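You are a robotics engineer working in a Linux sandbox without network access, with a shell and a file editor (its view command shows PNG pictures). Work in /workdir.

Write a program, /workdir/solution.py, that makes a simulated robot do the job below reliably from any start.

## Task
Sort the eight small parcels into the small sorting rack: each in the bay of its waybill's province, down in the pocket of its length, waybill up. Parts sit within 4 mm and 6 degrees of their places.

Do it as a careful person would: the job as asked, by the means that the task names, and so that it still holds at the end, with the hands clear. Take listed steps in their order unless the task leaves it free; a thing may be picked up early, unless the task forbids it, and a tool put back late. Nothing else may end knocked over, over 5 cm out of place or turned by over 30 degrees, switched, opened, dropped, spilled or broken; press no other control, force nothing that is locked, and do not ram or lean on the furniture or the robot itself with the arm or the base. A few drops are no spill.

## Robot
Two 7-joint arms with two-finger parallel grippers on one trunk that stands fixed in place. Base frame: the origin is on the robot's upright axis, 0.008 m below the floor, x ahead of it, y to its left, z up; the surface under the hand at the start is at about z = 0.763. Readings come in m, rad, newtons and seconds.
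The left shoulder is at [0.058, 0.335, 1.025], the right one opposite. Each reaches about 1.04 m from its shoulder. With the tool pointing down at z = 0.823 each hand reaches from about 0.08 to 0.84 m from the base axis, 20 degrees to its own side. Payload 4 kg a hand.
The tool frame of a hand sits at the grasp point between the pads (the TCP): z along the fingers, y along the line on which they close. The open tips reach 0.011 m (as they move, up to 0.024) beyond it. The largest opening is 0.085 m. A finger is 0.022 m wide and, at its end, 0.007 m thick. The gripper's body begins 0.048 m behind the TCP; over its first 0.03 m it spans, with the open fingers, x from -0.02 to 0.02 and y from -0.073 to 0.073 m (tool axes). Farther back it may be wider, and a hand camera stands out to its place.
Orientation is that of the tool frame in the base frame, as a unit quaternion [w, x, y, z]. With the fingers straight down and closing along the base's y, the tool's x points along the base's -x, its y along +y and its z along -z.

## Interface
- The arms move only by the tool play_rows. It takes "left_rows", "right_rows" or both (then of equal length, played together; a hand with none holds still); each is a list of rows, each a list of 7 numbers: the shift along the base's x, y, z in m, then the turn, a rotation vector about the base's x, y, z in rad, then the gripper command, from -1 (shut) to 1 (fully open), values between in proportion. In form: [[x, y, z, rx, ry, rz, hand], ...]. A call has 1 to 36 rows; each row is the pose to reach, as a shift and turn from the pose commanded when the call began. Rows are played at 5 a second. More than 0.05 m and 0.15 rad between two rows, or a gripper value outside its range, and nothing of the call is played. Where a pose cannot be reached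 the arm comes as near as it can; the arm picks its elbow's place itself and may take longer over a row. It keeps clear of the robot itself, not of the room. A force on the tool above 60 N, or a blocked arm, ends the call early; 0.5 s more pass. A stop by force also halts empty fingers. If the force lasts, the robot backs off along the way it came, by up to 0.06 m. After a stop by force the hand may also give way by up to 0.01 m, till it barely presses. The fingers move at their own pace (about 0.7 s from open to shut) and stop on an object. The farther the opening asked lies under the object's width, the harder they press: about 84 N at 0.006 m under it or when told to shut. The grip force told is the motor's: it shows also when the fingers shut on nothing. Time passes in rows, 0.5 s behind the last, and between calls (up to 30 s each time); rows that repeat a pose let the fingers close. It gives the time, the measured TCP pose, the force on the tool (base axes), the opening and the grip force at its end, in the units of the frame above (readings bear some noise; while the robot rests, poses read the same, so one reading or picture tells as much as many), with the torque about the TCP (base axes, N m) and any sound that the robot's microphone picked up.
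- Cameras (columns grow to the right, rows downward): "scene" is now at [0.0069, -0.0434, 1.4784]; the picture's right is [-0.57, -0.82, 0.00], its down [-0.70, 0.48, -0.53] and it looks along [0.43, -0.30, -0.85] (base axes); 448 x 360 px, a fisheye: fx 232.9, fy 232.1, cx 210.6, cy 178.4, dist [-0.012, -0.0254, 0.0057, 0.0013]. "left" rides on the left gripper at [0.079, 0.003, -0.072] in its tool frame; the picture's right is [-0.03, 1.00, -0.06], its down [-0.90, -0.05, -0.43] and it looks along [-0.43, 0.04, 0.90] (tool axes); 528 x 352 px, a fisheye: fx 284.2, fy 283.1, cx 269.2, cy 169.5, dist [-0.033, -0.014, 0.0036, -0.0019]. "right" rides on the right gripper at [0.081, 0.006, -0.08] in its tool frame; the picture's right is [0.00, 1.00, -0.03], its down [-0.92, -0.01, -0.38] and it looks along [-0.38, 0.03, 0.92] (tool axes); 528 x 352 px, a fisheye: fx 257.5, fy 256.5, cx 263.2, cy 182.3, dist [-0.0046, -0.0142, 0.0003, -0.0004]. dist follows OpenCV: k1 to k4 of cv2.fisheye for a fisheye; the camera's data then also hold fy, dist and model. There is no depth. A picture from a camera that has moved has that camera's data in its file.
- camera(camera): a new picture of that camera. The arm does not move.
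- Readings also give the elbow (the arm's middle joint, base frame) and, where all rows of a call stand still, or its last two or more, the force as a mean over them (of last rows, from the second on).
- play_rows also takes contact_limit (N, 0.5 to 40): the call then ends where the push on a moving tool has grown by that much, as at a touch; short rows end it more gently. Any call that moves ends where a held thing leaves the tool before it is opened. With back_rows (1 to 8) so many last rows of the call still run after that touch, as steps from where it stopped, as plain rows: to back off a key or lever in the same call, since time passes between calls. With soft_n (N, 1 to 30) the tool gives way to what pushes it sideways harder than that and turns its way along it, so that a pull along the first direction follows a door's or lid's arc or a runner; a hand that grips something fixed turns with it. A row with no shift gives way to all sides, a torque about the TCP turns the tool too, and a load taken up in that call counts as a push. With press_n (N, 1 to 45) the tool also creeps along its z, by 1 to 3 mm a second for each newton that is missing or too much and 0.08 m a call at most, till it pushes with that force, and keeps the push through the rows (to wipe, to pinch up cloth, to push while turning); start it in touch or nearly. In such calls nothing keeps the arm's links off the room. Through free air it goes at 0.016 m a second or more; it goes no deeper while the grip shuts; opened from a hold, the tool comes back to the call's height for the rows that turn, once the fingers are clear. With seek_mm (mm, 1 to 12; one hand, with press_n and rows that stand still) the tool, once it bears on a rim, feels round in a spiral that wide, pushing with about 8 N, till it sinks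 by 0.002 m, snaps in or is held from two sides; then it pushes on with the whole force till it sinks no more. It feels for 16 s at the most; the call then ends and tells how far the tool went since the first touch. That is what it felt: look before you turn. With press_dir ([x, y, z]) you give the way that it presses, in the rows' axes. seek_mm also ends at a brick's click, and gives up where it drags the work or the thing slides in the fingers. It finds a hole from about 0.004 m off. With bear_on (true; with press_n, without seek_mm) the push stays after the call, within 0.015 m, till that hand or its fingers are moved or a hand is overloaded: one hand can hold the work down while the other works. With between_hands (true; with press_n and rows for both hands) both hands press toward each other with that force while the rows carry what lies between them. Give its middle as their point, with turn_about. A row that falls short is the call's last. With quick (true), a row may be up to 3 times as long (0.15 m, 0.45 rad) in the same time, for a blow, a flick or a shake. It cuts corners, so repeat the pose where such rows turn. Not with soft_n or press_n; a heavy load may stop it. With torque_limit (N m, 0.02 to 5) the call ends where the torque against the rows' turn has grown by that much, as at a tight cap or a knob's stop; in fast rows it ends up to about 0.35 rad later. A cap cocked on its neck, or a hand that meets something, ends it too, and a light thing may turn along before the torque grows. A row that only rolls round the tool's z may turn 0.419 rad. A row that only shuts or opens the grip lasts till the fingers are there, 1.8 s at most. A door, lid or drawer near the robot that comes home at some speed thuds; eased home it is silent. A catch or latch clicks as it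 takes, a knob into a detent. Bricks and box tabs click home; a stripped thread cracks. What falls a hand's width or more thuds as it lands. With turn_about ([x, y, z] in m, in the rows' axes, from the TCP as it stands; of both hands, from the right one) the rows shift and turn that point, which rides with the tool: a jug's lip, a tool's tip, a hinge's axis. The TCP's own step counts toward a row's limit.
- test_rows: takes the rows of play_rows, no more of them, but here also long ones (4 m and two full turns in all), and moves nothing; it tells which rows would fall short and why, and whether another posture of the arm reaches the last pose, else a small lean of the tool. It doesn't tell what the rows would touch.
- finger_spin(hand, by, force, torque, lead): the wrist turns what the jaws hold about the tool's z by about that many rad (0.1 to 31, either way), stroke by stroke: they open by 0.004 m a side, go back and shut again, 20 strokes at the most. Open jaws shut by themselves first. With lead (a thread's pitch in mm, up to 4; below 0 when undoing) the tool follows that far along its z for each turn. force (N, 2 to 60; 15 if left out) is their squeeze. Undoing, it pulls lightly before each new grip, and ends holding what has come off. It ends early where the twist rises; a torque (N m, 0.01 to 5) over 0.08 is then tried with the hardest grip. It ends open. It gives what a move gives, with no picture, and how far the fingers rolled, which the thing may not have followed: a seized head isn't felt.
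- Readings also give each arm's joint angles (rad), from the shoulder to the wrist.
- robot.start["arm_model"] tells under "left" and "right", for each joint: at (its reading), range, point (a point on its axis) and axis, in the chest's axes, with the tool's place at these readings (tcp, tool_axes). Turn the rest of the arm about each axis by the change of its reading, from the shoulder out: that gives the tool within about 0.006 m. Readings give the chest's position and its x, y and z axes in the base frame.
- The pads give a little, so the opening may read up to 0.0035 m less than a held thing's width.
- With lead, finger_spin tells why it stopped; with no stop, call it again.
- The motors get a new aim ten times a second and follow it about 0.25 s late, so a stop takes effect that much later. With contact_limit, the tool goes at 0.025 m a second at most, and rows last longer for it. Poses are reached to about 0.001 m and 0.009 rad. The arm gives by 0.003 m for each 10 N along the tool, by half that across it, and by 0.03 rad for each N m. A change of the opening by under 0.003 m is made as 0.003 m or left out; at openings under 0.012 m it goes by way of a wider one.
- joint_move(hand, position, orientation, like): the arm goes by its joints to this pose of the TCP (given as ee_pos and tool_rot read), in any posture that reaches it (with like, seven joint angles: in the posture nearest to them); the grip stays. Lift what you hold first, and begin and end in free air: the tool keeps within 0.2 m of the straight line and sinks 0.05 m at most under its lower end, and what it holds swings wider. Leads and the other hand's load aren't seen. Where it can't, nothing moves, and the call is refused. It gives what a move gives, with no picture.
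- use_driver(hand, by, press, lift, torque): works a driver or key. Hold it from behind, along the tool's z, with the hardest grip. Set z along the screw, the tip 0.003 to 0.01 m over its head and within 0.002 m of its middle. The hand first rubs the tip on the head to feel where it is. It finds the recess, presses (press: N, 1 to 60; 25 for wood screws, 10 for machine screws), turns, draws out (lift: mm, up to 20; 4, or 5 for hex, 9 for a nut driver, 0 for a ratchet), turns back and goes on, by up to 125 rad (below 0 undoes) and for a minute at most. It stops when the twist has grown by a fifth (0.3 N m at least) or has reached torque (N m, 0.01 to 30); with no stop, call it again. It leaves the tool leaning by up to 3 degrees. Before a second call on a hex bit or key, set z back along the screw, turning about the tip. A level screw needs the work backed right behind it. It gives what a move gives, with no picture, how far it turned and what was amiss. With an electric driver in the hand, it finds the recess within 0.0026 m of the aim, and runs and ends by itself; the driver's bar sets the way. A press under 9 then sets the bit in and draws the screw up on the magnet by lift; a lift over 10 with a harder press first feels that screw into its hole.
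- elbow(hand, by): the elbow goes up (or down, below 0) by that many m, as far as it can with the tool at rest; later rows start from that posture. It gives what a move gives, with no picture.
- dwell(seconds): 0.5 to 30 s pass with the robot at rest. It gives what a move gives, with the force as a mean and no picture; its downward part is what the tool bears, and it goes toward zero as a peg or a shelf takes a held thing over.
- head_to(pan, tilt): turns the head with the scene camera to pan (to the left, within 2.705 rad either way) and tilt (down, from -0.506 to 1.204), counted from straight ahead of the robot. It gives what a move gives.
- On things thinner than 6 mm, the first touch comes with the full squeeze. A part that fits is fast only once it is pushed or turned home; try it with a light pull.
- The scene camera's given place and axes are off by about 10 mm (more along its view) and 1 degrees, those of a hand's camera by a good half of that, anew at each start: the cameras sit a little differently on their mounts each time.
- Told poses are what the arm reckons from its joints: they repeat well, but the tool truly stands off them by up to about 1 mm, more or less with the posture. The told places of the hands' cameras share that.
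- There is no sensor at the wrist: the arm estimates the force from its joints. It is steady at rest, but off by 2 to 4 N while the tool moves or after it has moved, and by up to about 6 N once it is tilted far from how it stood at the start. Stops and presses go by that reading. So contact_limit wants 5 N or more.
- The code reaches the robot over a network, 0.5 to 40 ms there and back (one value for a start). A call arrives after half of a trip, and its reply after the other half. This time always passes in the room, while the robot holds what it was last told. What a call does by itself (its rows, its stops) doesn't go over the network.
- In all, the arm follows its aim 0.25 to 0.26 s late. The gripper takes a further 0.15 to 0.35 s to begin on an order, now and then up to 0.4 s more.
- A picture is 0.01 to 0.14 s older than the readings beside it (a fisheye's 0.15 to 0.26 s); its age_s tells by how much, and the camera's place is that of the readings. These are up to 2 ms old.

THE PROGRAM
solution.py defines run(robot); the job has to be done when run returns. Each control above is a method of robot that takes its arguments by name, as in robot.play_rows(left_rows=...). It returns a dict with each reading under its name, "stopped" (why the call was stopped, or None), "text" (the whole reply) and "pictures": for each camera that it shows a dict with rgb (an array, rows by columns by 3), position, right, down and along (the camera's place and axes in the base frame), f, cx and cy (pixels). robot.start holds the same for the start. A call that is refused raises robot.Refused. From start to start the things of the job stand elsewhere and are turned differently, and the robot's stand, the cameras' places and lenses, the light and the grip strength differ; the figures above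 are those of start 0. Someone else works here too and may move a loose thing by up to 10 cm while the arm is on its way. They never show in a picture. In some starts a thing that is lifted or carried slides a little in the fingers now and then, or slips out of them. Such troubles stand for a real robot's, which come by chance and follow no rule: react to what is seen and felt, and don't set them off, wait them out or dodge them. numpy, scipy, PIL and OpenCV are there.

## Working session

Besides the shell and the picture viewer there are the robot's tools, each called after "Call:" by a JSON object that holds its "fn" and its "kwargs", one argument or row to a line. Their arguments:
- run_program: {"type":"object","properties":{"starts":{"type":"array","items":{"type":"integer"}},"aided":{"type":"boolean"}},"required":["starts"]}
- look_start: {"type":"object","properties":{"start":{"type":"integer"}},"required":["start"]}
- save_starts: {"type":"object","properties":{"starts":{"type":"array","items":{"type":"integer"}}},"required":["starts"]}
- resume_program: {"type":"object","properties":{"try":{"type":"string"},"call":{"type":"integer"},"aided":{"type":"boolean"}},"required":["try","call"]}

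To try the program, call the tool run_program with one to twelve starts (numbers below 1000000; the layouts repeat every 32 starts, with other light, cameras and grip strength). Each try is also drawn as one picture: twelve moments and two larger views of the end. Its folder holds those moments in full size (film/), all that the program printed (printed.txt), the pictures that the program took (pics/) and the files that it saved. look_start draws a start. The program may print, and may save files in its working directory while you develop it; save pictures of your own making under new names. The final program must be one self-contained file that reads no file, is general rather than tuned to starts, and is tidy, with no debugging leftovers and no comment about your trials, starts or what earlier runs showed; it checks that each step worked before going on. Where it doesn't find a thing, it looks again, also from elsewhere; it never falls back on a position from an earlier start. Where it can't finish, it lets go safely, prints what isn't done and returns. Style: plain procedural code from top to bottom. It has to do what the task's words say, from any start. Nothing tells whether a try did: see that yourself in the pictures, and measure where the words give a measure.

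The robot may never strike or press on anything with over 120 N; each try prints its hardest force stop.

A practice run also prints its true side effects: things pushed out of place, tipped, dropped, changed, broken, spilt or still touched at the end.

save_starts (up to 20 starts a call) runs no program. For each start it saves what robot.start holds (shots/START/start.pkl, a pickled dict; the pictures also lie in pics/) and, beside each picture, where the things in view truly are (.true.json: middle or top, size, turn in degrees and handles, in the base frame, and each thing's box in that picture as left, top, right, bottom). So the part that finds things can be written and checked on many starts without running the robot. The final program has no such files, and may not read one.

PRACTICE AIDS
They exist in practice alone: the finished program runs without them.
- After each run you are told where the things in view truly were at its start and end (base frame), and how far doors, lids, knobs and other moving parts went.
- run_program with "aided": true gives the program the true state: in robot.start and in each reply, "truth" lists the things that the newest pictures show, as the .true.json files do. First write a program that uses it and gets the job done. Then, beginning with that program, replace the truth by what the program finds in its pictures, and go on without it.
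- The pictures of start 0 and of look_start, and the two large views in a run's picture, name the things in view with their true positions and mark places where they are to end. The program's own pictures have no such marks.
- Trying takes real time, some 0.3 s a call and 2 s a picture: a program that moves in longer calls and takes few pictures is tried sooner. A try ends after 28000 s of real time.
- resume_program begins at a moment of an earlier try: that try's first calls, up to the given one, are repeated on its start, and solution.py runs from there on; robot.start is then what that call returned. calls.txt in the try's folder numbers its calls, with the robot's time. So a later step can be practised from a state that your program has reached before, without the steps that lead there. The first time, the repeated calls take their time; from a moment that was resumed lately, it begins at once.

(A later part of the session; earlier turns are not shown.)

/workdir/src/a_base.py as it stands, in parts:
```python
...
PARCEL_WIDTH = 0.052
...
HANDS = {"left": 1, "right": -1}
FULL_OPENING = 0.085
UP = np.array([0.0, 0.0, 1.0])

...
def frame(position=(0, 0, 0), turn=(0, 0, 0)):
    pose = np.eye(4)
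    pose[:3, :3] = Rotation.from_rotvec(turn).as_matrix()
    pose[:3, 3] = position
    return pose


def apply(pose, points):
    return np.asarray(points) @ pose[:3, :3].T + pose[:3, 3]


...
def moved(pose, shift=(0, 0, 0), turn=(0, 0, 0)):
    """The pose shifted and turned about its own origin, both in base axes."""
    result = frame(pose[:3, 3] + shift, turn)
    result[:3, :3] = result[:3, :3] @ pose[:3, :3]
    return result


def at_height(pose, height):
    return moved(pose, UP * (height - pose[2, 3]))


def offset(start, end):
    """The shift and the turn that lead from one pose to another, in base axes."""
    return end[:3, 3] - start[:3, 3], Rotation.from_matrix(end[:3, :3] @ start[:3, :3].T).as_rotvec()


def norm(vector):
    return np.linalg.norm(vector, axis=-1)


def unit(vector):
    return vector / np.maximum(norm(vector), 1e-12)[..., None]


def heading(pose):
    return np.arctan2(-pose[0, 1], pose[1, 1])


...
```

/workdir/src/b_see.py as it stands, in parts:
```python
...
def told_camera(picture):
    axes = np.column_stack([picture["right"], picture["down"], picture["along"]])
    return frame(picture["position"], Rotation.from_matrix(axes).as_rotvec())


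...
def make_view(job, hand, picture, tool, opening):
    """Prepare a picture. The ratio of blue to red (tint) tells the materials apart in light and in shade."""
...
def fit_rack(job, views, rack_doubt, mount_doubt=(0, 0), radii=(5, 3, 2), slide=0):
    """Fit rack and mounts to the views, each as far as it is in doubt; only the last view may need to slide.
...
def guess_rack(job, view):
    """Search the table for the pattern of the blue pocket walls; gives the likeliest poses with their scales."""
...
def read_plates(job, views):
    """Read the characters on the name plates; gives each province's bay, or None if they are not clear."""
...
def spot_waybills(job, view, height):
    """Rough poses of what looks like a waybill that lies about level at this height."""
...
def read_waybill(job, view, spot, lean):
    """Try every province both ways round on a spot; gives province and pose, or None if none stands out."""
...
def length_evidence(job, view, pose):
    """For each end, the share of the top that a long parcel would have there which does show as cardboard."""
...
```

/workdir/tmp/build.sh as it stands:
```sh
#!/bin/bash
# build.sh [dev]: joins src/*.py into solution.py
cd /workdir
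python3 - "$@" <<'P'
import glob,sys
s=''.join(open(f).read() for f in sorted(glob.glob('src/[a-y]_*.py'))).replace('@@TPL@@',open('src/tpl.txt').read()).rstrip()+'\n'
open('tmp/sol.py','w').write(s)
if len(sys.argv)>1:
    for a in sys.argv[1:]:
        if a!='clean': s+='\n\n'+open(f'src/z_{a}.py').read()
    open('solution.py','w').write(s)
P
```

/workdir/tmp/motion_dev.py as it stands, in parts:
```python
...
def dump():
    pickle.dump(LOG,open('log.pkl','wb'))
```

View /workdir/tmp/a.png

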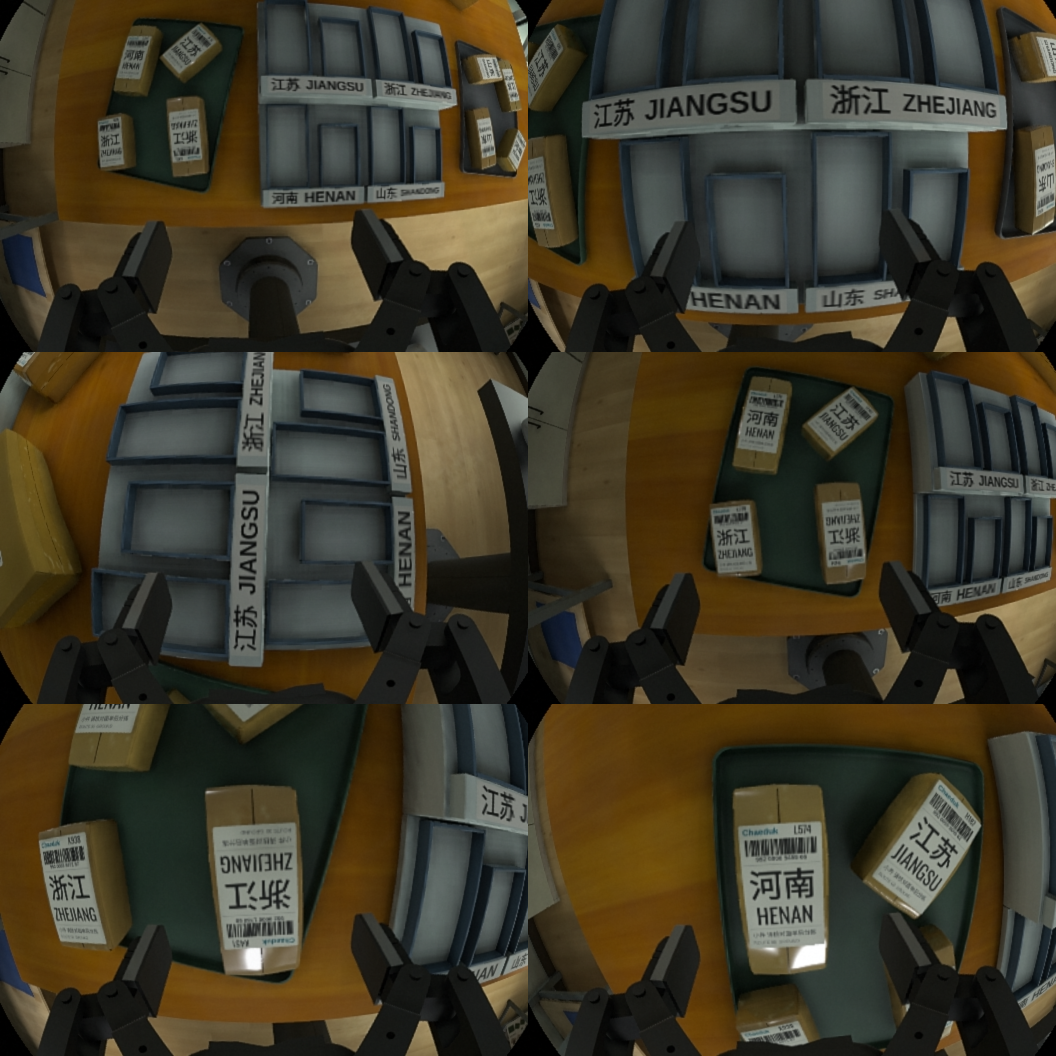

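```bash
cd /workdir/tmp && ./build.sh && time python3 t2.py; cat mktpl.py; cat tpl.py | head -70
```

```text
  ! 0 over ('long', 42) HENAN [-3.38 -4.54  9.09 -0.19] [0.98 1.  ]
  ! 0 over ('short', 42) JIANGSU [-3.18 -1.85  7.69 -0.55] [0. 0.]
  ! 0 over ('long', 40) ZHEJIANG [-0.42 -1.01  5.24 -0.2 ] [1.   0.96]
  ! 0 over ('short', 44) ZHEJIANG [ 0.26 -3.29  7.31 -0.89] [0. 0.]
  ! 0 tray ('long', 42) HENAN [-1.83 -0.71  6.19 -0.05] [0.97 1.  ]
  ! 0 tray ('long', 40) ZHEJIANG [ 0.02  1.46  5.43 -0.49] [1. 1.]
  ! 0 tray ('short', 42) JIANGSU [-1.96  0.84  5.15 -0.61] [0. 0.]
  ! 0 over ('short', 42) JIANGSU [-3.62 -1.87  6.81 -0.45] [0. 0.]
  ! 0 over ('long', 42) HENAN [-2.47 -2.87  5.2  -0.72] [0.97 1.  ]
  ! 0 over ('long', 40) ZHEJIANG [-1.07 -1.56  6.15 -0.19] [1.   0.97]
  ! 0 over ('short', 44) ZHEJIANG [-0.94 -4.93 10.12 -0.12] [0.   0.01]
0 [('over', 5, 4), ('tray', 5, 4), ('tray', 6, 4), ('over', 7, 4), ('tray', 6, 4), ('tray', 5, 4)] 11.6
  ! 4 over ('long', 36) SHANDONG [  3.02  -7.32 -12.75   0.57] [1. 1.]
  ! 4 over ('short', 44) ZHEJIANG [ 1.14  4.38 -6.52  0.65] [0. 0.]
  ! 4 over ('long', 38) JIANGSU [ 4.07  5.64 -8.83 -0.59] [0.99 1.  ]
  ! 4 over ('short', 48) SHANDONG [-1.11 -4.32 -7.69 -0.18] [0. 0.]
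  ! 4 tray ('long', 38) JIANGSU [ 3.13 -1.61 -7.31 -0.62] [1.   0.92]
  ! 4 over ('long', 38) JIANGSU [  4.39   6.29 -10.51  -0.11] [1.   0.95]
4 [('over', 5, 4), ('tray', 6, 4), ('tray', 5, 4), ('over', 7, 3), ('tray', 7, 4), ('tray', 6, 4)] 12.3
  ! 7 over ('long', 42) HENAN [ 0.01  5.53 -5.38 -0.63] [1. 1.]
  ! 7 tray ('short', 48) SHANDONG [ 0.67 -0.56  1.66 -0.39] [0.]
  ! 7 over ('long', 42) HENAN [ 0.08  6.01 -8.89 -0.81] [1. 1.]
  ! 7 tray ('short', 46) HENAN [ 1.53  1.87 -5.91 -0.78] [0.16 0.  ]
  ! 7 tray ('short', 46) HENAN [ 1.3   0.54 -2.96 -0.81] [0.51]
7 [('over', 6, 2), ('tray', 4, 4), ('tray', 5, 4), ('over', 7, 2), ('tray', 7, 4), ('tray', 4, 3)] 11.7
  ! 11 over ('long', 36) SHANDONG [-4.05  3.29  9.85 -1.08] [1. 1.]
  ! 11 over ('short', 46) HENAN [ 1.69 -2.32  5.22 -0.9 ] [0.46 0.95]
  ! 11 tray ('long', 40) ZHEJIANG [-2.51 -1.65  5.35 -0.22] [0.99 1.  ]
  ! 11 tray ('long', 40) ZHEJIANG [-2.52 -1.49  5.06 -0.12] [0.95 1.  ]
  ! 11 tray ('short', 46) HENAN [-0.69 -0.26  3.9  -0.61] [0.]
  ! 11 over ('short', 42) JIANGSU [-1.51 -5.64 -9.72  0.22] [0. 0.]
  ! 11 over ('long', 36) SHANDONG [-2.19  2.69  5.81 -0.8 ] [1. 1.]
  ! 11 tray ('short', 42) JIANGSU [-0.3  -1.34  8.09  0.4 ] [0.05 0.  ]
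11 [('over', 6, 3), ('tray', 4, 4), ('tray', 4, 4), ('over', 5, 3), ('tray', 5, 4), ('tray', 5, 4)] 10.7
  ! 20 over ('long', 38) JIANGSU [ 1.12 -4.27 -5.05 -0.5 ] [1.   0.71]
20 [('over', 4, 2), ('tray', 5, 4), ('tray', 5, 4), ('over', 6, 3), ('tray', 6, 4), ('tray', 6, 4)] 11.2
  ! 26 over ('short', 48) SHANDONG [ 0.02  4.3   8.84 -0.58] [0. 0.]
  ! 26 over ('long', 40) ZHEJIANG [ 0.93  4.17  6.08 -0.15] [1. 1.]
  ! 26 over ('long', 40) ZHEJIANG [ 2.29  3.94  6.4  -0.31] [1. 1.]
  ! 26 tray ('long', 40) ZHEJIANG [2.61 0.97 7.18 0.  ] [1. 1.]
  ! 26 tray ('long', 40) ZHEJIANG [ 2.4   1.85  5.67 -0.24] [1. 1.]
26 [('over', 5, 3), ('tray', 5, 4), ('tray', 6, 4), ('over', 6, 3), ('tray', 4, 4), ('tray', 4, 4)] 10.7
tray 95 [-0.14  0.07  1.57 -0.22] [1.02 0.82 2.63 0.38]
parcel 48 [ 0.03 -0.11  1.88 -0.05] [0.55 0.66 0.95 0.37]
over 36 [ 0.13  0.2   0.83 -0.26] [2.06 3.61 6.55 0.46]
('over', 'long') [0.71 0.95 0.96 0.97 0.97]
('over', 'short') [0.   0.02 0.02 0.3  0.46]
('tray', 'long') [0.62 0.72 0.75 0.78 0.8 ]
('tray', 'short') [0.05 0.05 0.07 0.08 0.51]
('parcel', 'long') [0.75 0.76 0.78 0.81 0.81]
('parcel', 'short') [0. 0. 0. 0. 0.]
import pickle,numpy as np,cv2,zlib,base64,textwrap
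from scipy.optimize import least_squares
T=pickle.load(open('tpl.pkl','rb'));out=[]
for prov in ('JIANGSU','ZHEJIANG','HENAN','SHANDONG'):
    med,mean,_=T[prov];b=cv2.GaussianBlur(med[...,2],(0,0),1)
    def edge(p,sg):
        g=np.maximum(sg*np.diff(p),0)**4;return (g*(np.arange(len(g))+1)).sum()/g.sum()/4
    P=[]
    for y in range(30,290,6):
        P+=[(edge(b[y,4:26],1)+1-26,(y+.5)/4-40,0,-22),(edge(b[y,182:204],-1)+182/4-26,(y+.5)/4-40,0,22)]
    for x in range(30,180,6):
        P+=[((x+.5)/4-26,edge(b[4:26,x],1)+1-40,1,-36),((x+.5)/4-26,edge(b[294:316,x],-1)+294/4-40,1,36)]
    P=np.array(P);ax=P[:,2].astype(int)
    def R(a): return np.array([[np.cos(a),-np.sin(a)],[np.sin(a),np.cos(a)]])
    q=least_squares(lambda q:((P[:,:2]-q[:2])@R(q[2])/q[3])[np.arange(len(P)),ax]-P[:,3],[0,0,0,1]).x;print(prov,q)
    U,V=np.meshgrid(np.arange(42)-20.5,np.arange(70)-34.5)
    m=((np.dstack([U,V])*q[3]@R(q[2]).T+q[:2]+[26,40])*4-.5).astype(np.float32)
    g=cv2.remap(cv2.GaussianBlur(mean.mean(2).astype(np.float32),(0,0),1.2),m[...,0],m[...,1],cv2.INTER_CUBIC)
    ink=np.clip((0.955-g)/0.8,0,1);ink[0]=ink[-1]=0;ink[:,0]=ink[:,-1]=0
    out.append(ink)
out=np.array(out);out[:,:22]=out[:,:22].mean(0);out[:,58:]=out[:,58:].mean(0)
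out[:,7:16,4:38]=out[:,7:16,4:38].mean(2,keepdims=True)
a=np.round(out*7).astype(np.uint8);z=base64.b64encode(zlib.compress(a.tobytes(),9)).decode();print(len(z))
open('../src/tpl.txt','w').write('\n'.join(textwrap.wrap(z,110)))
cv2.imwrite('a.png',cv2.resize(255-np.hstack(a)*36,None,fx=4,fy=4,interpolation=0))
from geo import *
D=pickle.load(open('labels.pkl','rb'))
ID={('short',42):'JIANGSU',('short',44):'ZHEJIANG',('short',46):'HENAN',('short',48):'SHANDONG',('long',36):'SHANDONG',('long',38):'JIANGSU',('long',40):'ZHEJIANG',('long',42):'HENAN'}
def warp(c,k,q,w=52,h=80,res=0.25):
    return ortho(dict(c,rgb=c['rgb'].astype(np.float32)),q[:2],q[3],q[2],w*k/1000+1e-9,h*k/1000+1e-9,res*k/1000)
def bp(a):
    a=a.mean(2)[22:-22,22:-22];a=cv2.GaussianBlur(a,(0,0),2.5)/cv2.GaussianBlur(a,(0,0),16);a-=a.mean();return (a/a.std())[::2,::2].ravel()
items=[]
for s,c,k,t in D:
    key=(t['name'].split()[0],int(round(t['size'][2]/k*500))*2)
    q=np.array([*t['centre'][:2],t['foot_top_z'][1],np.radians(t['yaw']+90)])
    items.append(dict(s=s,c=c,k=k,key=key,prov=ID[key],q=q.copy(),q0=q))
T={}
for prov in set(ID.values()):
    its=[i for i in items if i['prov']==prov]
    for rnd in range(4):
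        W=[warp(i['c'],i['k'],i['q']) for i in its];W=[w/np.percentile(w[30:-30,30:-30],70,axis=(0,1)) for w in W]
        ref=bp(np.mean(W,0).astype(np.float32))
        for i in its:
            for n in range(3):
                e=bp(warp(i['c'],i['k'],i['q']));st=np.diag([1e-4,1e-4,5e-4,3e-3])
                J=np.stack([bp(warp(i['c'],i['k'],i['q']+d))-e for d in st],1)
                i['q']=i['q']+st@np.linalg.lstsq(J,ref-e,rcond=None)[0]
    W=[warp(i['c'],i['k'],i['q']) for i in its];W=[w/np.percentile(w[30:-30,30:-30],70,axis=(0,1)) for w in W]
    M=np.median(W,0);T[prov]=(M,np.mean(W,0));b=M[...,2]
    def edge(p,sg):
        g=np.maximum(sg*np.diff(p),0)**3;return (g*(np.arange(len(g))+1)).sum()/g.sum()/4
    l=edge(b[40:280,4:26].mean(0),1)+1-26;r=edge(b[40:280,182:204].mean(0),-1)+182/4-26;t=edge(b[4:26,30:180].mean(1),1)+1-40;bo=edge(b[294:316,30:180].mean(1),-1)+294/4-40
    sk=(edge(b[200:290,4:26].mean(0),1)+edge(b[200:290,182:204].mean(0),-1)-edge(b[30:120,4:26].mean(0),1)-edge(b[30:120,182:204].mean(0),-1))/2/42.5
    print(prov,np.round([l,r,t,bo,np.degrees(sk)],2));T[prov]+=(((l+r)/2,(t+bo)/2,sk),)
    for key in set(i['key'] for i in its):
        d=[]
        for i in its:
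            if i['key']==key:
                e=i['q']-i['q0'];a=i['q0'][3];d.append([1e3*(e[0]*np.sin(a)-e[1]*np.cos(a))+(l+r)/2,1e3*(e[0]*np.cos(a)+e[1]*np.sin(a))-(t+bo)/2,1e3*e[2],np.degrees(e[3]+sk)])
        print('   ',key,'label centre right,up,z,yaw',np.round(np.mean(d,0),2),np.round(np.std(d,0),2))
pickle.dump(T,open('tpl.pkl','wb'))
ims=[np.clip(T[p][1][...,::-1]*230,0,255).astype(np.uint8) for p in T]
for n in (4,28):
    s,c,k,t=D[n];p,R=c['tool'];Y,Z=np.meshgrid(np.arange(30,82,.25),np.arange(20,-60,-.25))
    m=project(c,p+np.dstack([Y*0+11,Y,Z])/1000@R.T).astype(np.float32);im=cv2.remap(c['rgb'],m[...,0],m[...,1],1)[...,::-1]
    im=(255*(im/255)**.5).astype(np.uint8);im[::40,:]=(0,0,255);im[:,::40]=(0,0,255);ims.append(im)
mont(ims,'a.png',6,1.2)
for s in range(32):
    d,th=load(s);r=[t for t in th if 'rack' in t['name']][0];k=r['size'][0]/.32;Rz=Rot.from_euler('z',r['yaw'],degrees=True).as_matrix();o=''
    for sh in ([.058,.335,1.025],[.058,-.335,1.025]):
        for dv,z in ((-155,16),(0,60)):
            for u,v in ((-119,90),(-41,75),(41,90),(119,75)):
                P=np.r_[r['centre'][:2],r['foot_top_z'][0]]+Rz@[u,v,z+42]*k/1000
                ok=[a for a in range(15,46,5) if np.linalg.norm(P+.31*(Rz@[0,-np.sin(np.radians(a)),np.cos(np.radians(a))])-sh)<.725]
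                o+=' %2s'%(ok[0] if ok else '--')
            o+=' /'
        o+='/ '
    if '--' in o: print('%2d'%s,o)
real	1m8.631s
user	1m9.701s
sys	0m1.320s
```

```bash
cd /workdir && cat > src/c_move.py <<'E'

# ---------------------------------------------------------------- moving

def tool_pose(job, hand):
    w, x, y, z = job["readings"][hand + "_tool_rot"]
    return frame(job["readings"][hand + "_ee_pos"], Rotation.from_quat([x, y, z, w]).as_rotvec())


def hand_pose(position, yaw, tilt, roll=0.0):
    """Fingers down, the camera on the side given by yaw, and the fingers leaning toward that side by tilt."""
    return frame(position, Rotation.from_euler("ZYX", [yaw, -tilt, np.pi + roll]).as_rotvec())


def hand_numbers(pose):
    """The position, yaw, tilt and roll of a hand's pose."""
    return np.r_[pose[:3, 3], Rotation.from_matrix(pose[:3, :3] * [1, -1, -1]).as_euler("ZYX") * [1, -1, 1]]


def shoulder(hand):
    return SHOULDER * [1, HANDS[hand], 1]


def overreach(hand, pose):
    return norm(apply(pose, [0, 0, -WRIST_LENGTH]) - shoulder(hand)) - ARM_REACH


def within_reach(hand, pose, pivot=None):
    """The pose, leant about the pivot (or else the TCP) as far as the arm needs it to reach there."""
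    pivot = pose[:3, 3] if pivot is None else pivot
    lean = frame(pivot, 0.01 * unit(np.cross(shoulder(hand) - pivot, pose[:3, 2]))) @ frame(-pivot)
    for _ in range(70):
        if overreach(hand, pose) <= 0:
            break
        pose = lean @ pose
    return pose


def subdivided(poses, step):
    """Poses along the given ones, at most a step apart; the wrist never turns by way of its stop."""
    result = poses[:1]
    for start, end in zip(map(hand_numbers, poses), map(hand_numbers, poses[1:])):
        count = int(max(norm((end - start)[:3]), norm((end - start)[3:]) / 2.7) / step) + 1
        result += [hand_pose(numbers[:3], *numbers[3:]) for numbers in np.linspace(start, end, count + 1)[1:]]
    return result


def play(job, hand, steps, **options):
    """Play steps (shift and turn) with the hand's present opening; gives why the call stopped, or None."""
    command = float(np.clip(2 * job["opening"][hand] / FULL_OPENING - 1, -1, 1))
    reply = job["robot"].play_rows(**{hand + "_rows": [[*np.ravel(step).tolist(), command] for step in steps]},
                                   **options)
    job["readings"].update(reply)
    return reply["stopped"]


def move(job, hand, poses, step=0.03, **options):
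    """Move through the poses and come to rest; tells whether the hand got there without a stop."""
    poses = [within_reach(hand, pose) for pose in subdivided([tool_pose(job, hand), *poses], step)[1:]]
    poses = subdivided([tool_pose(job, hand), *poses], 0.04)[1:] + poses[-1:] * 2
    for first in range(0, len(poses), 26):
        start = tool_pose(job, hand)
        if play(job, hand, [offset(start, pose) for pose in poses[first:first + 26]], **options):
            return False
    return near(tool_pose(job, hand), poses[-1], 0.004, 0.04)


def set_opening(job, hand, opening):
    job["opening"][hand] = min(opening, FULL_OPENING)
    play(job, hand, np.zeros((3, 6)))


def travel(job, hand, pose):
    """Take the empty hand to a pose, over all that stands on the table."""
    start, height = tool_pose(job, hand), job["rack"][2, 3] + TRAVEL_HEIGHT
    return move(job, hand, [at_height(end, height) for end in (start, pose) if end[2, 3] < height] + [pose])


def park(job, hand):
    side = HANDS[hand]
    pose = hand_pose((0.42, side * max(side * job["rack"][1, 3] + 0.42, 0.38), 1.08), 0, 0.3)
    return near(tool_pose(job, hand), pose, 0.03, 0.2) or travel(job, hand, pose)


def make_room(job, hand):
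    return all(park(job, other) for other in HANDS if other != hand)


def turn_cameras_outward(job):
    """Park both hands, each wrist turning toward the middle of its range."""
    for hand, side in HANDS.items():
        wrist = job["readings"][hand + "_joint angles"][6]
        play(job, hand, [np.r_[0, 0, 0, -0.1 * side * np.sign(wrist) * UP]])
        park(job, hand)

E
cat > src/d_survey.py <<'E'

# ---------------------------------------------------------------- looking

def take_view(job, hand):
    picture = job["robot"].camera(camera=hand)["pictures"][hand]
    return make_view(job, hand, picture, tool_pose(job, hand), job["readings"][hand + "_grip_width"])


def look_at(job, hand, target, yaw, tilt, distance):
    """Take a picture of a point from this distance, with the point a little above the picture's middle."""
    pose = hand_pose(target, yaw, tilt) @ frame(-apply(job["mount"][hand], distance * np.array([0, -0.12, 1])))
    pose = within_reach(hand, pose, target)
    make_room(job, hand)
    travel(job, hand, at_height(pose, max(pose[2, 3], job["rack"][2, 3] + TRAVEL_HEIGHT - 0.02)))
    return take_view(job, hand)


def find_rack(job):
    """Look over the table, from one place after another, till the rack shows; gives the view that shows it."""
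    for x, y in itertools.product((0.62, 0.5, 0.74), (-0.04, 0.04, -0.25, 0.25)):
        view = look_at(job, "left" if y > 0 else "right", np.array([x, y, job["rack"][2, 3]]), 0, 0.4, 0.46)
        fits = [fit_rack(dict(job, rack=rack, scale=scale), [view], (0.02, 0.02, 0.01, 0.1, 0.05), radii=(5, 3, 2, 2))
                for rack, scale in guess_rack(job, view)]
        fitted, share, count = max(fits, key=lambda fit: fit[2])
        if share > 0.65 and count > 150:
            job.update(fitted)
            return view
    raise RuntimeError("the sorting rack wasn't found")


def survey_rack(job):
    """Measure the rack and both cameras' mounts from several sides, and read the bays' name plates."""
    views = [find_rack(job)]
    for hand in sorted(HANDS, key=lambda hand: hand != views[0]["hand"]):
        side = HANDS[hand]
        for yaw, tilt, distance in ((0, 0.7, 0.3), (0, 0.35, 0.22), (0.9, -0.05, 0.25), (-1.5, 0.6, 0.27),
                                    (-2.6, 0, 0.27), (-0.7, 0.3, 0.3), (0.3, 0.5, 0.35), (0, 0.1, 0.3)):
            view = look_at(job, hand, apply(job["rack"], 0.04 * UP), side * yaw, tilt, distance)
            fitted, share, _ = fit_rack(job, views + [view], (0.01, 0.01, 0.01, 0.03, 0.03), (0.006, 0.01), slide=30)
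            if share > 0.6:
                job.update(fitted)
                views.append(view)
            if sum(view["hand"] == hand for view in views[1:]) == 5:
                break
        if sum(view["hand"] == hand for view in views) < 3:
            raise RuntimeError(f"the {hand} camera doesn't show the rack clearly")
    job["bays"] = read_plates(job, views)
    if not job["bays"]:
        raise RuntimeError("the bays' name plates can't be read")


def identify(job, view, province, pose):
    """The kind of the parcel under a waybill, by the cardboard at its ends or else by what lay there before."""
    shares = length_evidence(job, view, pose)
    if shares and min(shares) < 0.3:
        return province, "short"
    if len(shares) == 2 and min(shares) > 0.58:
        return province, "long"
    for kind, known in job["parcels"].items():
        if kind[0] == province and near(pose, known, 0.02, 0.5):
            return kind
    return None


def note_parcels(job, view, height):
    """Note the parcels whose waybills show at about this height; gives their kinds."""
    seen = []
    for spot in spot_waybills(job, view, height):
        reading = read_waybill(job, view, spot, 0.005)
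        kind = reading and identify(job, view, *reading)
        if kind and kind not in seen:
            job["parcels"] = {other: pose for other, pose in job["parcels"].items()
                              if not near(pose, reading[1], 0.025, np.pi)}
            job["parcels"][kind] = reading[1]
            seen.append(kind)
    return seen


def look_at_trays(job):
    for hand, side in HANDS.items():
        target = apply(job["rack"], job["scale"] * np.array([0.02, side * 0.34, 0.046]))
        note_parcels(job, look_at(job, hand, target, 0, 0.4, 0.33), target[2])

E
python3 - <<'E'
s=open('/workdir/src/a_base.py').read()
s=s.replace('''FULL_OPENING = 0.085
''','''SHOULDER = np.array([0.058, 0.335, 1.025])
ARM_REACH = 0.728  # from the shoulder to the wrist
WRIST_LENGTH = 0.31  # from the wrist to the TCP
FULL_OPENING = 0.085
SQUEEZE = 0.0025
TRAVEL_HEIGHT = 0.18
''')
s=s.replace('''def heading(pose):''','''def near(pose, other, distance, angle):
    shift, turn = offset(pose, other)
    return norm(shift) <= distance and norm(turn) <= angle


def heading(pose):''')
open('/workdir/src/a_base.py','w').write(s)
E
cat > src/z_log.py <<'E'
import pickle as _pickle, sys as _sys, time as _time, traceback as _tb
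np.set_printoptions(suppress=True, linewidth=200, precision=2)
_LOG = []
_F = open("log.txt", "w")
_JOB = {}


def _say(*a):
    print(*a, file=_F, flush=True)


class _Proxy:
    def __init__(self, robot):
        self._r, self.start, self.Refused, self.n, self.last = robot, robot.start, robot.Refused, 0, dict(robot.start)

    def __getattr__(self, name):
        def call(**kw):
            f, chain, job = _sys._getframe(1), [], None
            while f and f.f_code.co_name != "run":
                chain.append(f.f_code.co_name)
                job = f.f_locals.get("job", job)
                f = f.f_back
            chain = "<".join(c for c in chain if c not in ("play", "take_view", "<genexpr>", "_w"))
            try:
                r = getattr(self._r, name)(**kw)
            except self.Refused as e:
                _say("REFUSED", name, chain, e)
                raise
            self.n += 1
            self.last.update(r)
            entry = dict(n=self.n, name=name, kw=kw, chain=chain, reply=r, last={k: v for k, v in self.last.items() if k.startswith(("left", "right", "time"))})
            if job is not None:
                entry["job"] = _pickle.loads(_pickle.dumps({k: v for k, v in job.items() if k not in ("robot", "readings")}))
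            _LOG.append(entry)
            if name == "camera":
                _say(self.n, "PIC", kw["camera"], chain)
            else:
                h = "left" if "left_rows" in kw or kw.get("hand") == "left" else "right"
                nums = hand_numbers(tool_pose({"readings": r}, h))
                _say(self.n, f"{r['time_s']:.1f}", h[0], chain, np.round(nums[:3] * 1e3, 1), np.round(np.degrees(nums[3:]), 1), "F", r[h + "_force"],
                     "g", r[h + "_grip_width"], r[h + "_grip_force"], np.round(r[h + "_joint angles"], 1), "STOP " + str(r["stopped"]) if r["stopped"] else "",
                     [l for l in r["text"].split("\n") if not l.startswith(("left", "right", "time", "chest", "head", "truth"))] or "")
            return r
        return call


_run = run


def run(robot):
    t0 = _time.time()
    try:
        _run(_Proxy(robot))
    except BaseException:
        _tb.print_exc(file=_sys.stdout)
    _say("real time", _time.time() - t0)
    _pickle.dump([dict(n=0, name="start", reply=robot.start)] + _LOG, open("log.pkl", "wb"))
E
cat > src/z_grip.py <<'E'
def new_job(robot):
    job = {"robot": robot, "readings": dict(robot.start), "opening": dict.fromkeys(HANDS, FULL_OPENING),
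           "rack": frame((0.6, 0, 0.755)), "scale": 1.0, "mount_error": {hand: np.zeros(6) for hand in HANDS},
           "parcels": {}, "heights": {}}
    job["mount"] = {hand: np.linalg.inv(tool_pose(job, hand)) @ told_camera(robot.start["pictures"][hand])
                    for hand in HANDS}
    return job


def run(robot):
    job = new_job(robot)
    turn_cameras_outward(job)
    survey_rack(job)
    look_at_trays(job)
    print(len(job["parcels"]), job["scale"])
    hand = "right"
    kind = min([k for k, p in job["parcels"].items() if p[1, 3] < job["rack"][1, 3]], key=lambda k: job["parcels"][k][0, 3])
    for rise in (0.065, 0.035, 0.035):
        P = job["parcels"][kind]
        G = hand_pose((0, 0, 0), 0 if P[0, 0] > 0 else np.pi, 0.3)
        (travel(job, hand, moved(P @ G, UP * rise)) if rise > .05 else move(job, hand, [moved(P @ G, UP * rise)]))
        note_parcels(job, take_view(job, hand), P[2, 3])
    W = job["scale"] * PARCEL_WIDTH
    for o in (0.08, 0.07, 0.06, 0.05, 0.045, 0.052, W + 0.012):
        set_opening(job, hand, o)
        print(round(o, 4), job["readings"][hand + "_grip_width"], job["readings"][hand + "_grip_force"])
    move(job, hand, [job["parcels"][kind] @ G], contact_limit=8)
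    for sq in (0.001, 0.002, 0.003, 0.004):
        set_opening(job, hand, W - sq)
        print(round(W, 4), sq, job["readings"][hand + "_grip_width"], job["readings"][hand + "_grip_force"])
        take_view(job, hand)
        T = tool_pose(job, hand)
        move(job, hand, [moved(T, UP * 0.03)])
        take_view(job, hand)
        move(job, hand, [T], contact_limit=8)
        set_opening(job, hand, W + 0.012)
    park(job, hand)
E
tmp/build.sh grip log
```

```text
(no output)
```

Call:
{"fn": "run_program", "kwargs": {
  "starts": [0,1,10],
  "aided": true
}}

```text
start 0: the program ran to its end; ended at 4 s after 3 calls; force stops 0; side effects: none; picture: runs/006_start0/film.png
truly, at the start (base frame, m): long small parcel middle [0.619, 0.13, 0.788], turned 93.0 degrees; short small parcel middle [0.578, -0.559, 0.792], turned -131.0 degrees; short small parcel middle [0.761, 0.123, 0.79], turned -140.0 degrees; long small parcel middle [0.604, -0.444, 0.786], turned 99.0 degrees; short small parcel middle [0.755, -0.476, 0.793], turned -169.0 degrees; long small parcel middle [0.731, -0.57, 0.787], turned 101.0 degrees; long small parcel middle [0.761, 0.222, 0.79], turned -102.0 degrees; short small parcel middle [0.618, 0.261, 0.791], turned -87.0 degrees; small sorting rack middle [0.662, -0.158, 0.803], turned -92.0 degrees; green post tray middle [0.693, 0.175, 0.77], turned -104.0 degrees; grey post tray middle [0.667, -0.514, 0.77], turned -97.0 degrees
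truly, at the end (base frame, m): long small parcel middle [0.619, 0.13, 0.788], turned 93.0 degrees; short small parcel middle [0.578, -0.559, 0.792], turned -131.0 degrees; short small parcel middle [0.761, 0.123, 0.79], turned -140.0 degrees; long small parcel middle [0.604, -0.444, 0.786], turned 99.0 degrees; short small parcel middle [0.755, -0.476, 0.793], turned -169.0 degrees; long small parcel middle [0.731, -0.57, 0.787], turned 101.0 degrees; long small parcel middle [0.761, 0.222, 0.79], turned -102.0 degrees; short small parcel middle [0.618, 0.261, 0.791], turned -87.0 degrees; small sorting rack middle [0.662, -0.158, 0.803], turned -92.0 degrees; green post tray middle [0.693, 0.175, 0.77], turned -104.0 degrees; grey post tray middle [0.667, -0.514, 0.77], turned -97.0 degrees
Traceback (most recent call last):
  File "solution.py", line 793, in run
    _run(_Proxy(robot))
    ~~~~^^^^^^^^^^^^^^^
  File "solution.py", line 713, in run
    turn_cameras_outward(job)
    ~~~~~~~~~~~~~~~~~~~~^^^^^
  File "solution.py", line 616, in turn_cameras_outward
    park(job, hand)
    ~~~~^^^^^^^^^^^
  File "solution.py", line 604, in park
    return near(tool_pose(job, hand), pose, 0.03, 0.2) or travel(job, hand, pose)
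                                                          ~~~~~~^^^^^^^^^^^^^^^^^
  File "solution.py", line 598, in travel
    return move(job, hand, [at_height(end, height) for end in (start, pose) if end[2, 3] < height] + [pose])
  File "solution.py", line 585, in move
    if play(job, hand, [offset(start, pose) for pose in poses[first:first + 26]], **options):
       ~~~~^^^^^^^^^^^^^^^^^^^^^^^^^^^^^^^^^^^^^^^^^^^^^^^^^^^^^^^^^^^^^^^^^^^^^^^^^^^^^^^^^
  File "solution.py", line 573, in play
    reply = job["robot"].play_rows(**{hand + "_rows": [[*np.ravel(step).tolist(), command] for step in steps]},
  File "solution.py", line 765, in call
    r = getattr(self._r, name)(**kw)
Refused: row 1 steps farther than a row can; nothing moved

start 1: the program ran to its end; ended at 4 s after 3 calls; force stops 0; side effects: none; picture: runs/006_start1/film.png
truly, at the start (base frame, m): long small parcel middle [0.61, -0.223, 0.781], turned -70.0 degrees; short small parcel middle [0.617, -0.314, 0.784], turned 77.0 degrees; short small parcel middle [0.775, -0.192, 0.782], turned -103.0 degrees; long small parcel middle [0.78, -0.315, 0.779], turned 121.0 degrees; short small parcel middle [0.675, 0.378, 0.785], turned 34.0 degrees; long small parcel middle [0.649, 0.482, 0.78], turned 118.0 degrees; long small parcel middle [0.531, 0.376, 0.782], turned -77.0 degrees; short small parcel middle [0.492, 0.49, 0.783], turned -111.0 degrees; green post tray middle [0.587, 0.439, 0.766], turned 92.0 degrees; small sorting rack middle [0.621, 0.049, 0.793], turned -76.0 degrees; grey post tray middle [0.697, -0.268, 0.766], turned 104.0 degrees
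truly, at the end (base frame, m): long small parcel middle [0.61, -0.223, 0.781], turned -70.0 degrees; short small parcel middle [0.617, -0.314, 0.784], turned 77.0 degrees; short small parcel middle [0.775, -0.192, 0.782], turned -103.0 degrees; long small parcel middle [0.78, -0.315, 0.779], turned 121.0 degrees; short small parcel middle [0.675, 0.378, 0.785], turned 34.0 degrees; long small parcel middle [0.649, 0.482, 0.78], turned 118.0 degrees; long small parcel middle [0.531, 0.376, 0.782], turned -77.0 degrees; short small parcel middle [0.492, 0.49, 0.783], turned -111.0 degrees; green post tray middle [0.587, 0.439, 0.766], turned 92.0 degrees; small sorting rack middle [0.621, 0.049, 0.793], turned -76.0 degrees; grey post tray middle [0.697, -0.268, 0.766], turned 104.0 degrees
Traceback (most recent call last):
  File "solution.py", line 793, in run
    _run(_Proxy(robot))
    ~~~~^^^^^^^^^^^^^^^
  File "solution.py", line 713, in run
    turn_cameras_outward(job)
    ~~~~~~~~~~~~~~~~~~~~^^^^^
  File "solution.py", line 616, in turn_cameras_outward
    park(job, hand)
    ~~~~^^^^^^^^^^^
  File "solution.py", line 604, in park
    return near(tool_pose(job, hand), pose, 0.03, 0.2) or travel(job, hand, pose)
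                                                          ~~~~~~^^^^^^^^^^^^^^^^^
  File "solution.py", line 598, in travel
    return move(job, hand, [at_height(end, height) for end in (start, pose) if end[2, 3] < height] + [pose])
  File "solution.py", line 585, in move
    if play(job, hand, [offset(start, pose) for pose in poses[first:first + 26]], **options):
       ~~~~^^^^^^^^^^^^^^^^^^^^^^^^^^^^^^^^^^^^^^^^^^^^^^^^^^^^^^^^^^^^^^^^^^^^^^^^^^^^^^^^^
  File "solution.py", line 573, in play
    reply = job["robot"].play_rows(**{hand + "_rows": [[*np.ravel(step).tolist(), command] for step in steps]},
  File "solution.py", line 765, in call
    r = getattr(self._r, name)(**kw)
Refused: row 1 steps farther than a row can; nothing moved

start 10: the program ran to its end; ended at 4 s after 3 calls; force stops 0; side effects: none; picture: runs/006_start10/film.png
truly, at the start (base frame, m): long small parcel middle [0.622, -0.433, 0.769], turned 88.0 degrees; short small parcel middle [0.745, -0.462, 0.772], turned -134.0 degrees; short small parcel middle [0.613, -0.515, 0.77], turned 122.0 degrees; long small parcel middle [0.577, 0.134, 0.767], turned -107.0 degrees; short small parcel middle [0.718, 0.11, 0.773], turned 78.0 degrees; long small parcel middle [0.759, 0.213, 0.768], turned -86.0 degrees; long small parcel middle [0.749, -0.561, 0.77], turned 69.0 degrees; short small parcel middle [0.589, 0.233, 0.771], turned 139.0 degrees; grey post tray middle [0.679, -0.487, 0.753], turned 82.0 degrees; small sorting rack middle [0.627, -0.161, 0.781], turned -116.0 degrees; green post tray middle [0.671, 0.174, 0.753], turned 85.0 degrees
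truly, at the end (base frame, m): long small parcel middle [0.622, -0.433, 0.769], turned 88.0 degrees; short small parcel middle [0.745, -0.462, 0.772], turned -134.0 degrees; short small parcel middle [0.613, -0.515, 0.77], turned 122.0 degrees; long small parcel middle [0.577, 0.134, 0.767], turned -107.0 degrees; short small parcel middle [0.718, 0.11, 0.773], turned 78.0 degrees; long small parcel middle [0.759, 0.213, 0.768], turned -86.0 degrees; long small parcel middle [0.749, -0.561, 0.77], turned 69.0 degrees; short small parcel middle [0.589, 0.233, 0.771], turned 139.0 degrees; grey post tray middle [0.679, -0.487, 0.753], turned 82.0 degrees; green post tray middle [0.671, 0.174, 0.753], turned 85.0 degrees
Traceback (most recent call last):
  File "solution.py", line 793, in run
    _run(_Proxy(robot))
    ~~~~^^^^^^^^^^^^^^^
  File "solution.py", line 713, in run
    turn_cameras_outward(job)
    ~~~~~~~~~~~~~~~~~~~~^^^^^
  File "solution.py", line 616, in turn_cameras_outward
    park(job, hand)
    ~~~~^^^^^^^^^^^
  File "solution.py", line 604, in park
    return near(tool_pose(job, hand), pose, 0.03, 0.2) or travel(job, hand, pose)
                                                          ~~~~~~^^^^^^^^^^^^^^^^^
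  File "solution.py", line 598, in travel
    return move(job, hand, [at_height(end, height) for end in (start, pose) if end[2, 3] < height] + [pose])
  File "solution.py", line 585, in move
    if play(job, hand, [offset(start, pose) for pose in poses[first:first + 26]], **options):
       ~~~~^^^^^^^^^^^^^^^^^^^^^^^^^^^^^^^^^^^^^^^^^^^^^^^^^^^^^^^^^^^^^^^^^^^^^^^^^^^^^^^^^
  File "solution.py", line 573, in play
    reply = job["robot"].play_rows(**{hand + "_rows": [[*np.ravel(step).tolist(), command] for step in steps]},
  File "solution.py", line 765, in call
    r = getattr(self._r, name)(**kw)
Refused: row 1 steps farther than a row can; nothing moved
```

```bash
cd /workdir && cut -c1-400 runs/006_start0/log.txt runs/006_start1/log.txt
```

```text
1 1.2 l turn_cameras_outward [ 488.9  237.5 1063.7] [174.2  -0.1  -0. ] F [-0.7, -0.2, 0.7] g 0.0852 0.0 [-0.5  0.6 -1.2  1.4  0.5  1.5  2.6]  
2 4.4 l move<travel<park<turn_cameras_outward [ 466.6  292.3 1067.2] [121.1   5.   -0.3] F [0.4, -1.8, 0.7] g 0.0852 0.1 [-0.6  1.  -2.   1.4  1.   2.1  3.1]  
REFUSED play_rows move<travel<park<turn_cameras_outward row 1 steps farther than a row can; nothing moved
real time 3.4468533992767334
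1 1.2 l turn_cameras_outward [ 475.7  333.3 1077.8] [-174.4   -0.2    0.1] F [-0.2, -1.6, -0.3] g 0.0853 0.2 [ 0.8  0.4  1.1  1.5 -0.3  1.5 -2.9]  
2 4.3 l move<travel<park<turn_cameras_outward [ 457.1  360.6 1076.7] [-121.3    4.9    0.1] F [-0.3, -0.5, 0.9] g 0.0853 0.0 [ 0.7  0.9  2.   1.5 -0.9  2.  -3.1]  
REFUSED play_rows move<travel<park<turn_cameras_outward row 1 steps farther than a row can; nothing moved
real time 3.2922613620758057
```

```bash
cd /workdir && python3 - <<'E'
s=open('src/c_move.py').read()
s=s.replace("-0.1 * side * np.sign(wrist)","0.1 * side * np.sign(wrist)")
s=s.replace('''        start = tool_pose(job, hand)
        if play(job, hand, [offset(start, pose) for pose in poses[first:first + 26]], **options):
            return False
    return near(tool_pose(job, hand), poses[-1], 0.004, 0.04)
''','''        start, part = tool_pose(job, hand), poses[first:first + 26]
        stopped = play(job, hand, [offset(start, pose) for pose in part], **options)
        if stopped or not near(tool_pose(job, hand), part[-1], 0.004, 0.035):
            return False
    return True
''')
open('src/c_move.py','w').write(s)
s=open('src/z_log.py').read()
s=s.replace("_tb.print_exc(file=_sys.stdout)","_tb.print_exc(file=_F)\n        print('CRASH', _tb.format_exc()[-300:])")
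open('src/z_log.py','w').write(s)
E
tmp/build.sh grip log
```

```text
(no output)
```

Call:
{"fn": "run_program", "kwargs": {
  "starts": [1],
  "aided": true
}}

```text
start 1: the program ran to its end; ended at 148 s after 79 calls; force stops 0; side effects: none; picture: runs/007_start1/film.png
truly, at the start (base frame, m): long small parcel middle [0.61, -0.223, 0.781], turned -70.0 degrees; short small parcel middle [0.617, -0.314, 0.784], turned 77.0 degrees; short small parcel middle [0.775, -0.192, 0.782], turned -103.0 degrees; long small parcel middle [0.78, -0.315, 0.779], turned 121.0 degrees; short small parcel middle [0.675, 0.378, 0.785], turned 34.0 degrees; long small parcel middle [0.649, 0.482, 0.78], turned 118.0 degrees; long small parcel middle [0.531, 0.376, 0.782], turned -77.0 degrees; short small parcel middle [0.492, 0.49, 0.783], turned -111.0 degrees; green post tray middle [0.587, 0.439, 0.766], turned 92.0 degrees; small sorting rack middle [0.621, 0.049, 0.793], turned -76.0 degrees; grey post tray middle [0.697, -0.268, 0.766], turned 104.0 degrees
truly, at the end (base frame, m): long small parcel middle [0.609, -0.222, 0.781], turned -69.0 degrees; short small parcel middle [0.617, -0.314, 0.784], turned 77.0 degrees; short small parcel middle [0.775, -0.192, 0.782], turned -103.0 degrees; long small parcel middle [0.78, -0.315, 0.779], turned 121.0 degrees; short small parcel middle [0.675, 0.378, 0.785], turned 34.0 degrees; long small parcel middle [0.649, 0.482, 0.78], turned 118.0 degrees; long small parcel middle [0.531, 0.376, 0.782], turned -77.0 degrees; short small parcel middle [0.492, 0.49, 0.783], turned -111.0 degrees; green post tray middle [0.587, 0.439, 0.766], turned 92.0 degrees; grey post tray middle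 [0.697, -0.268, 0.766], turned 104.0 degrees
8 0.9453984448905269
0.08 0.0805 0.1
0.07 0.07 0.1
0.06 0.06 0.0
0.05 0.05 0.0
0.045 0.0452 0.0
0.052 0.052 0.1
0.0612 0.0612 0.0
0.0492 0.001 0.0495 2.6
0.0492 0.002 0.0493 3.3
0.0492 0.003 0.0493 8.3
0.0492 0.004 0.0493 12.3
```

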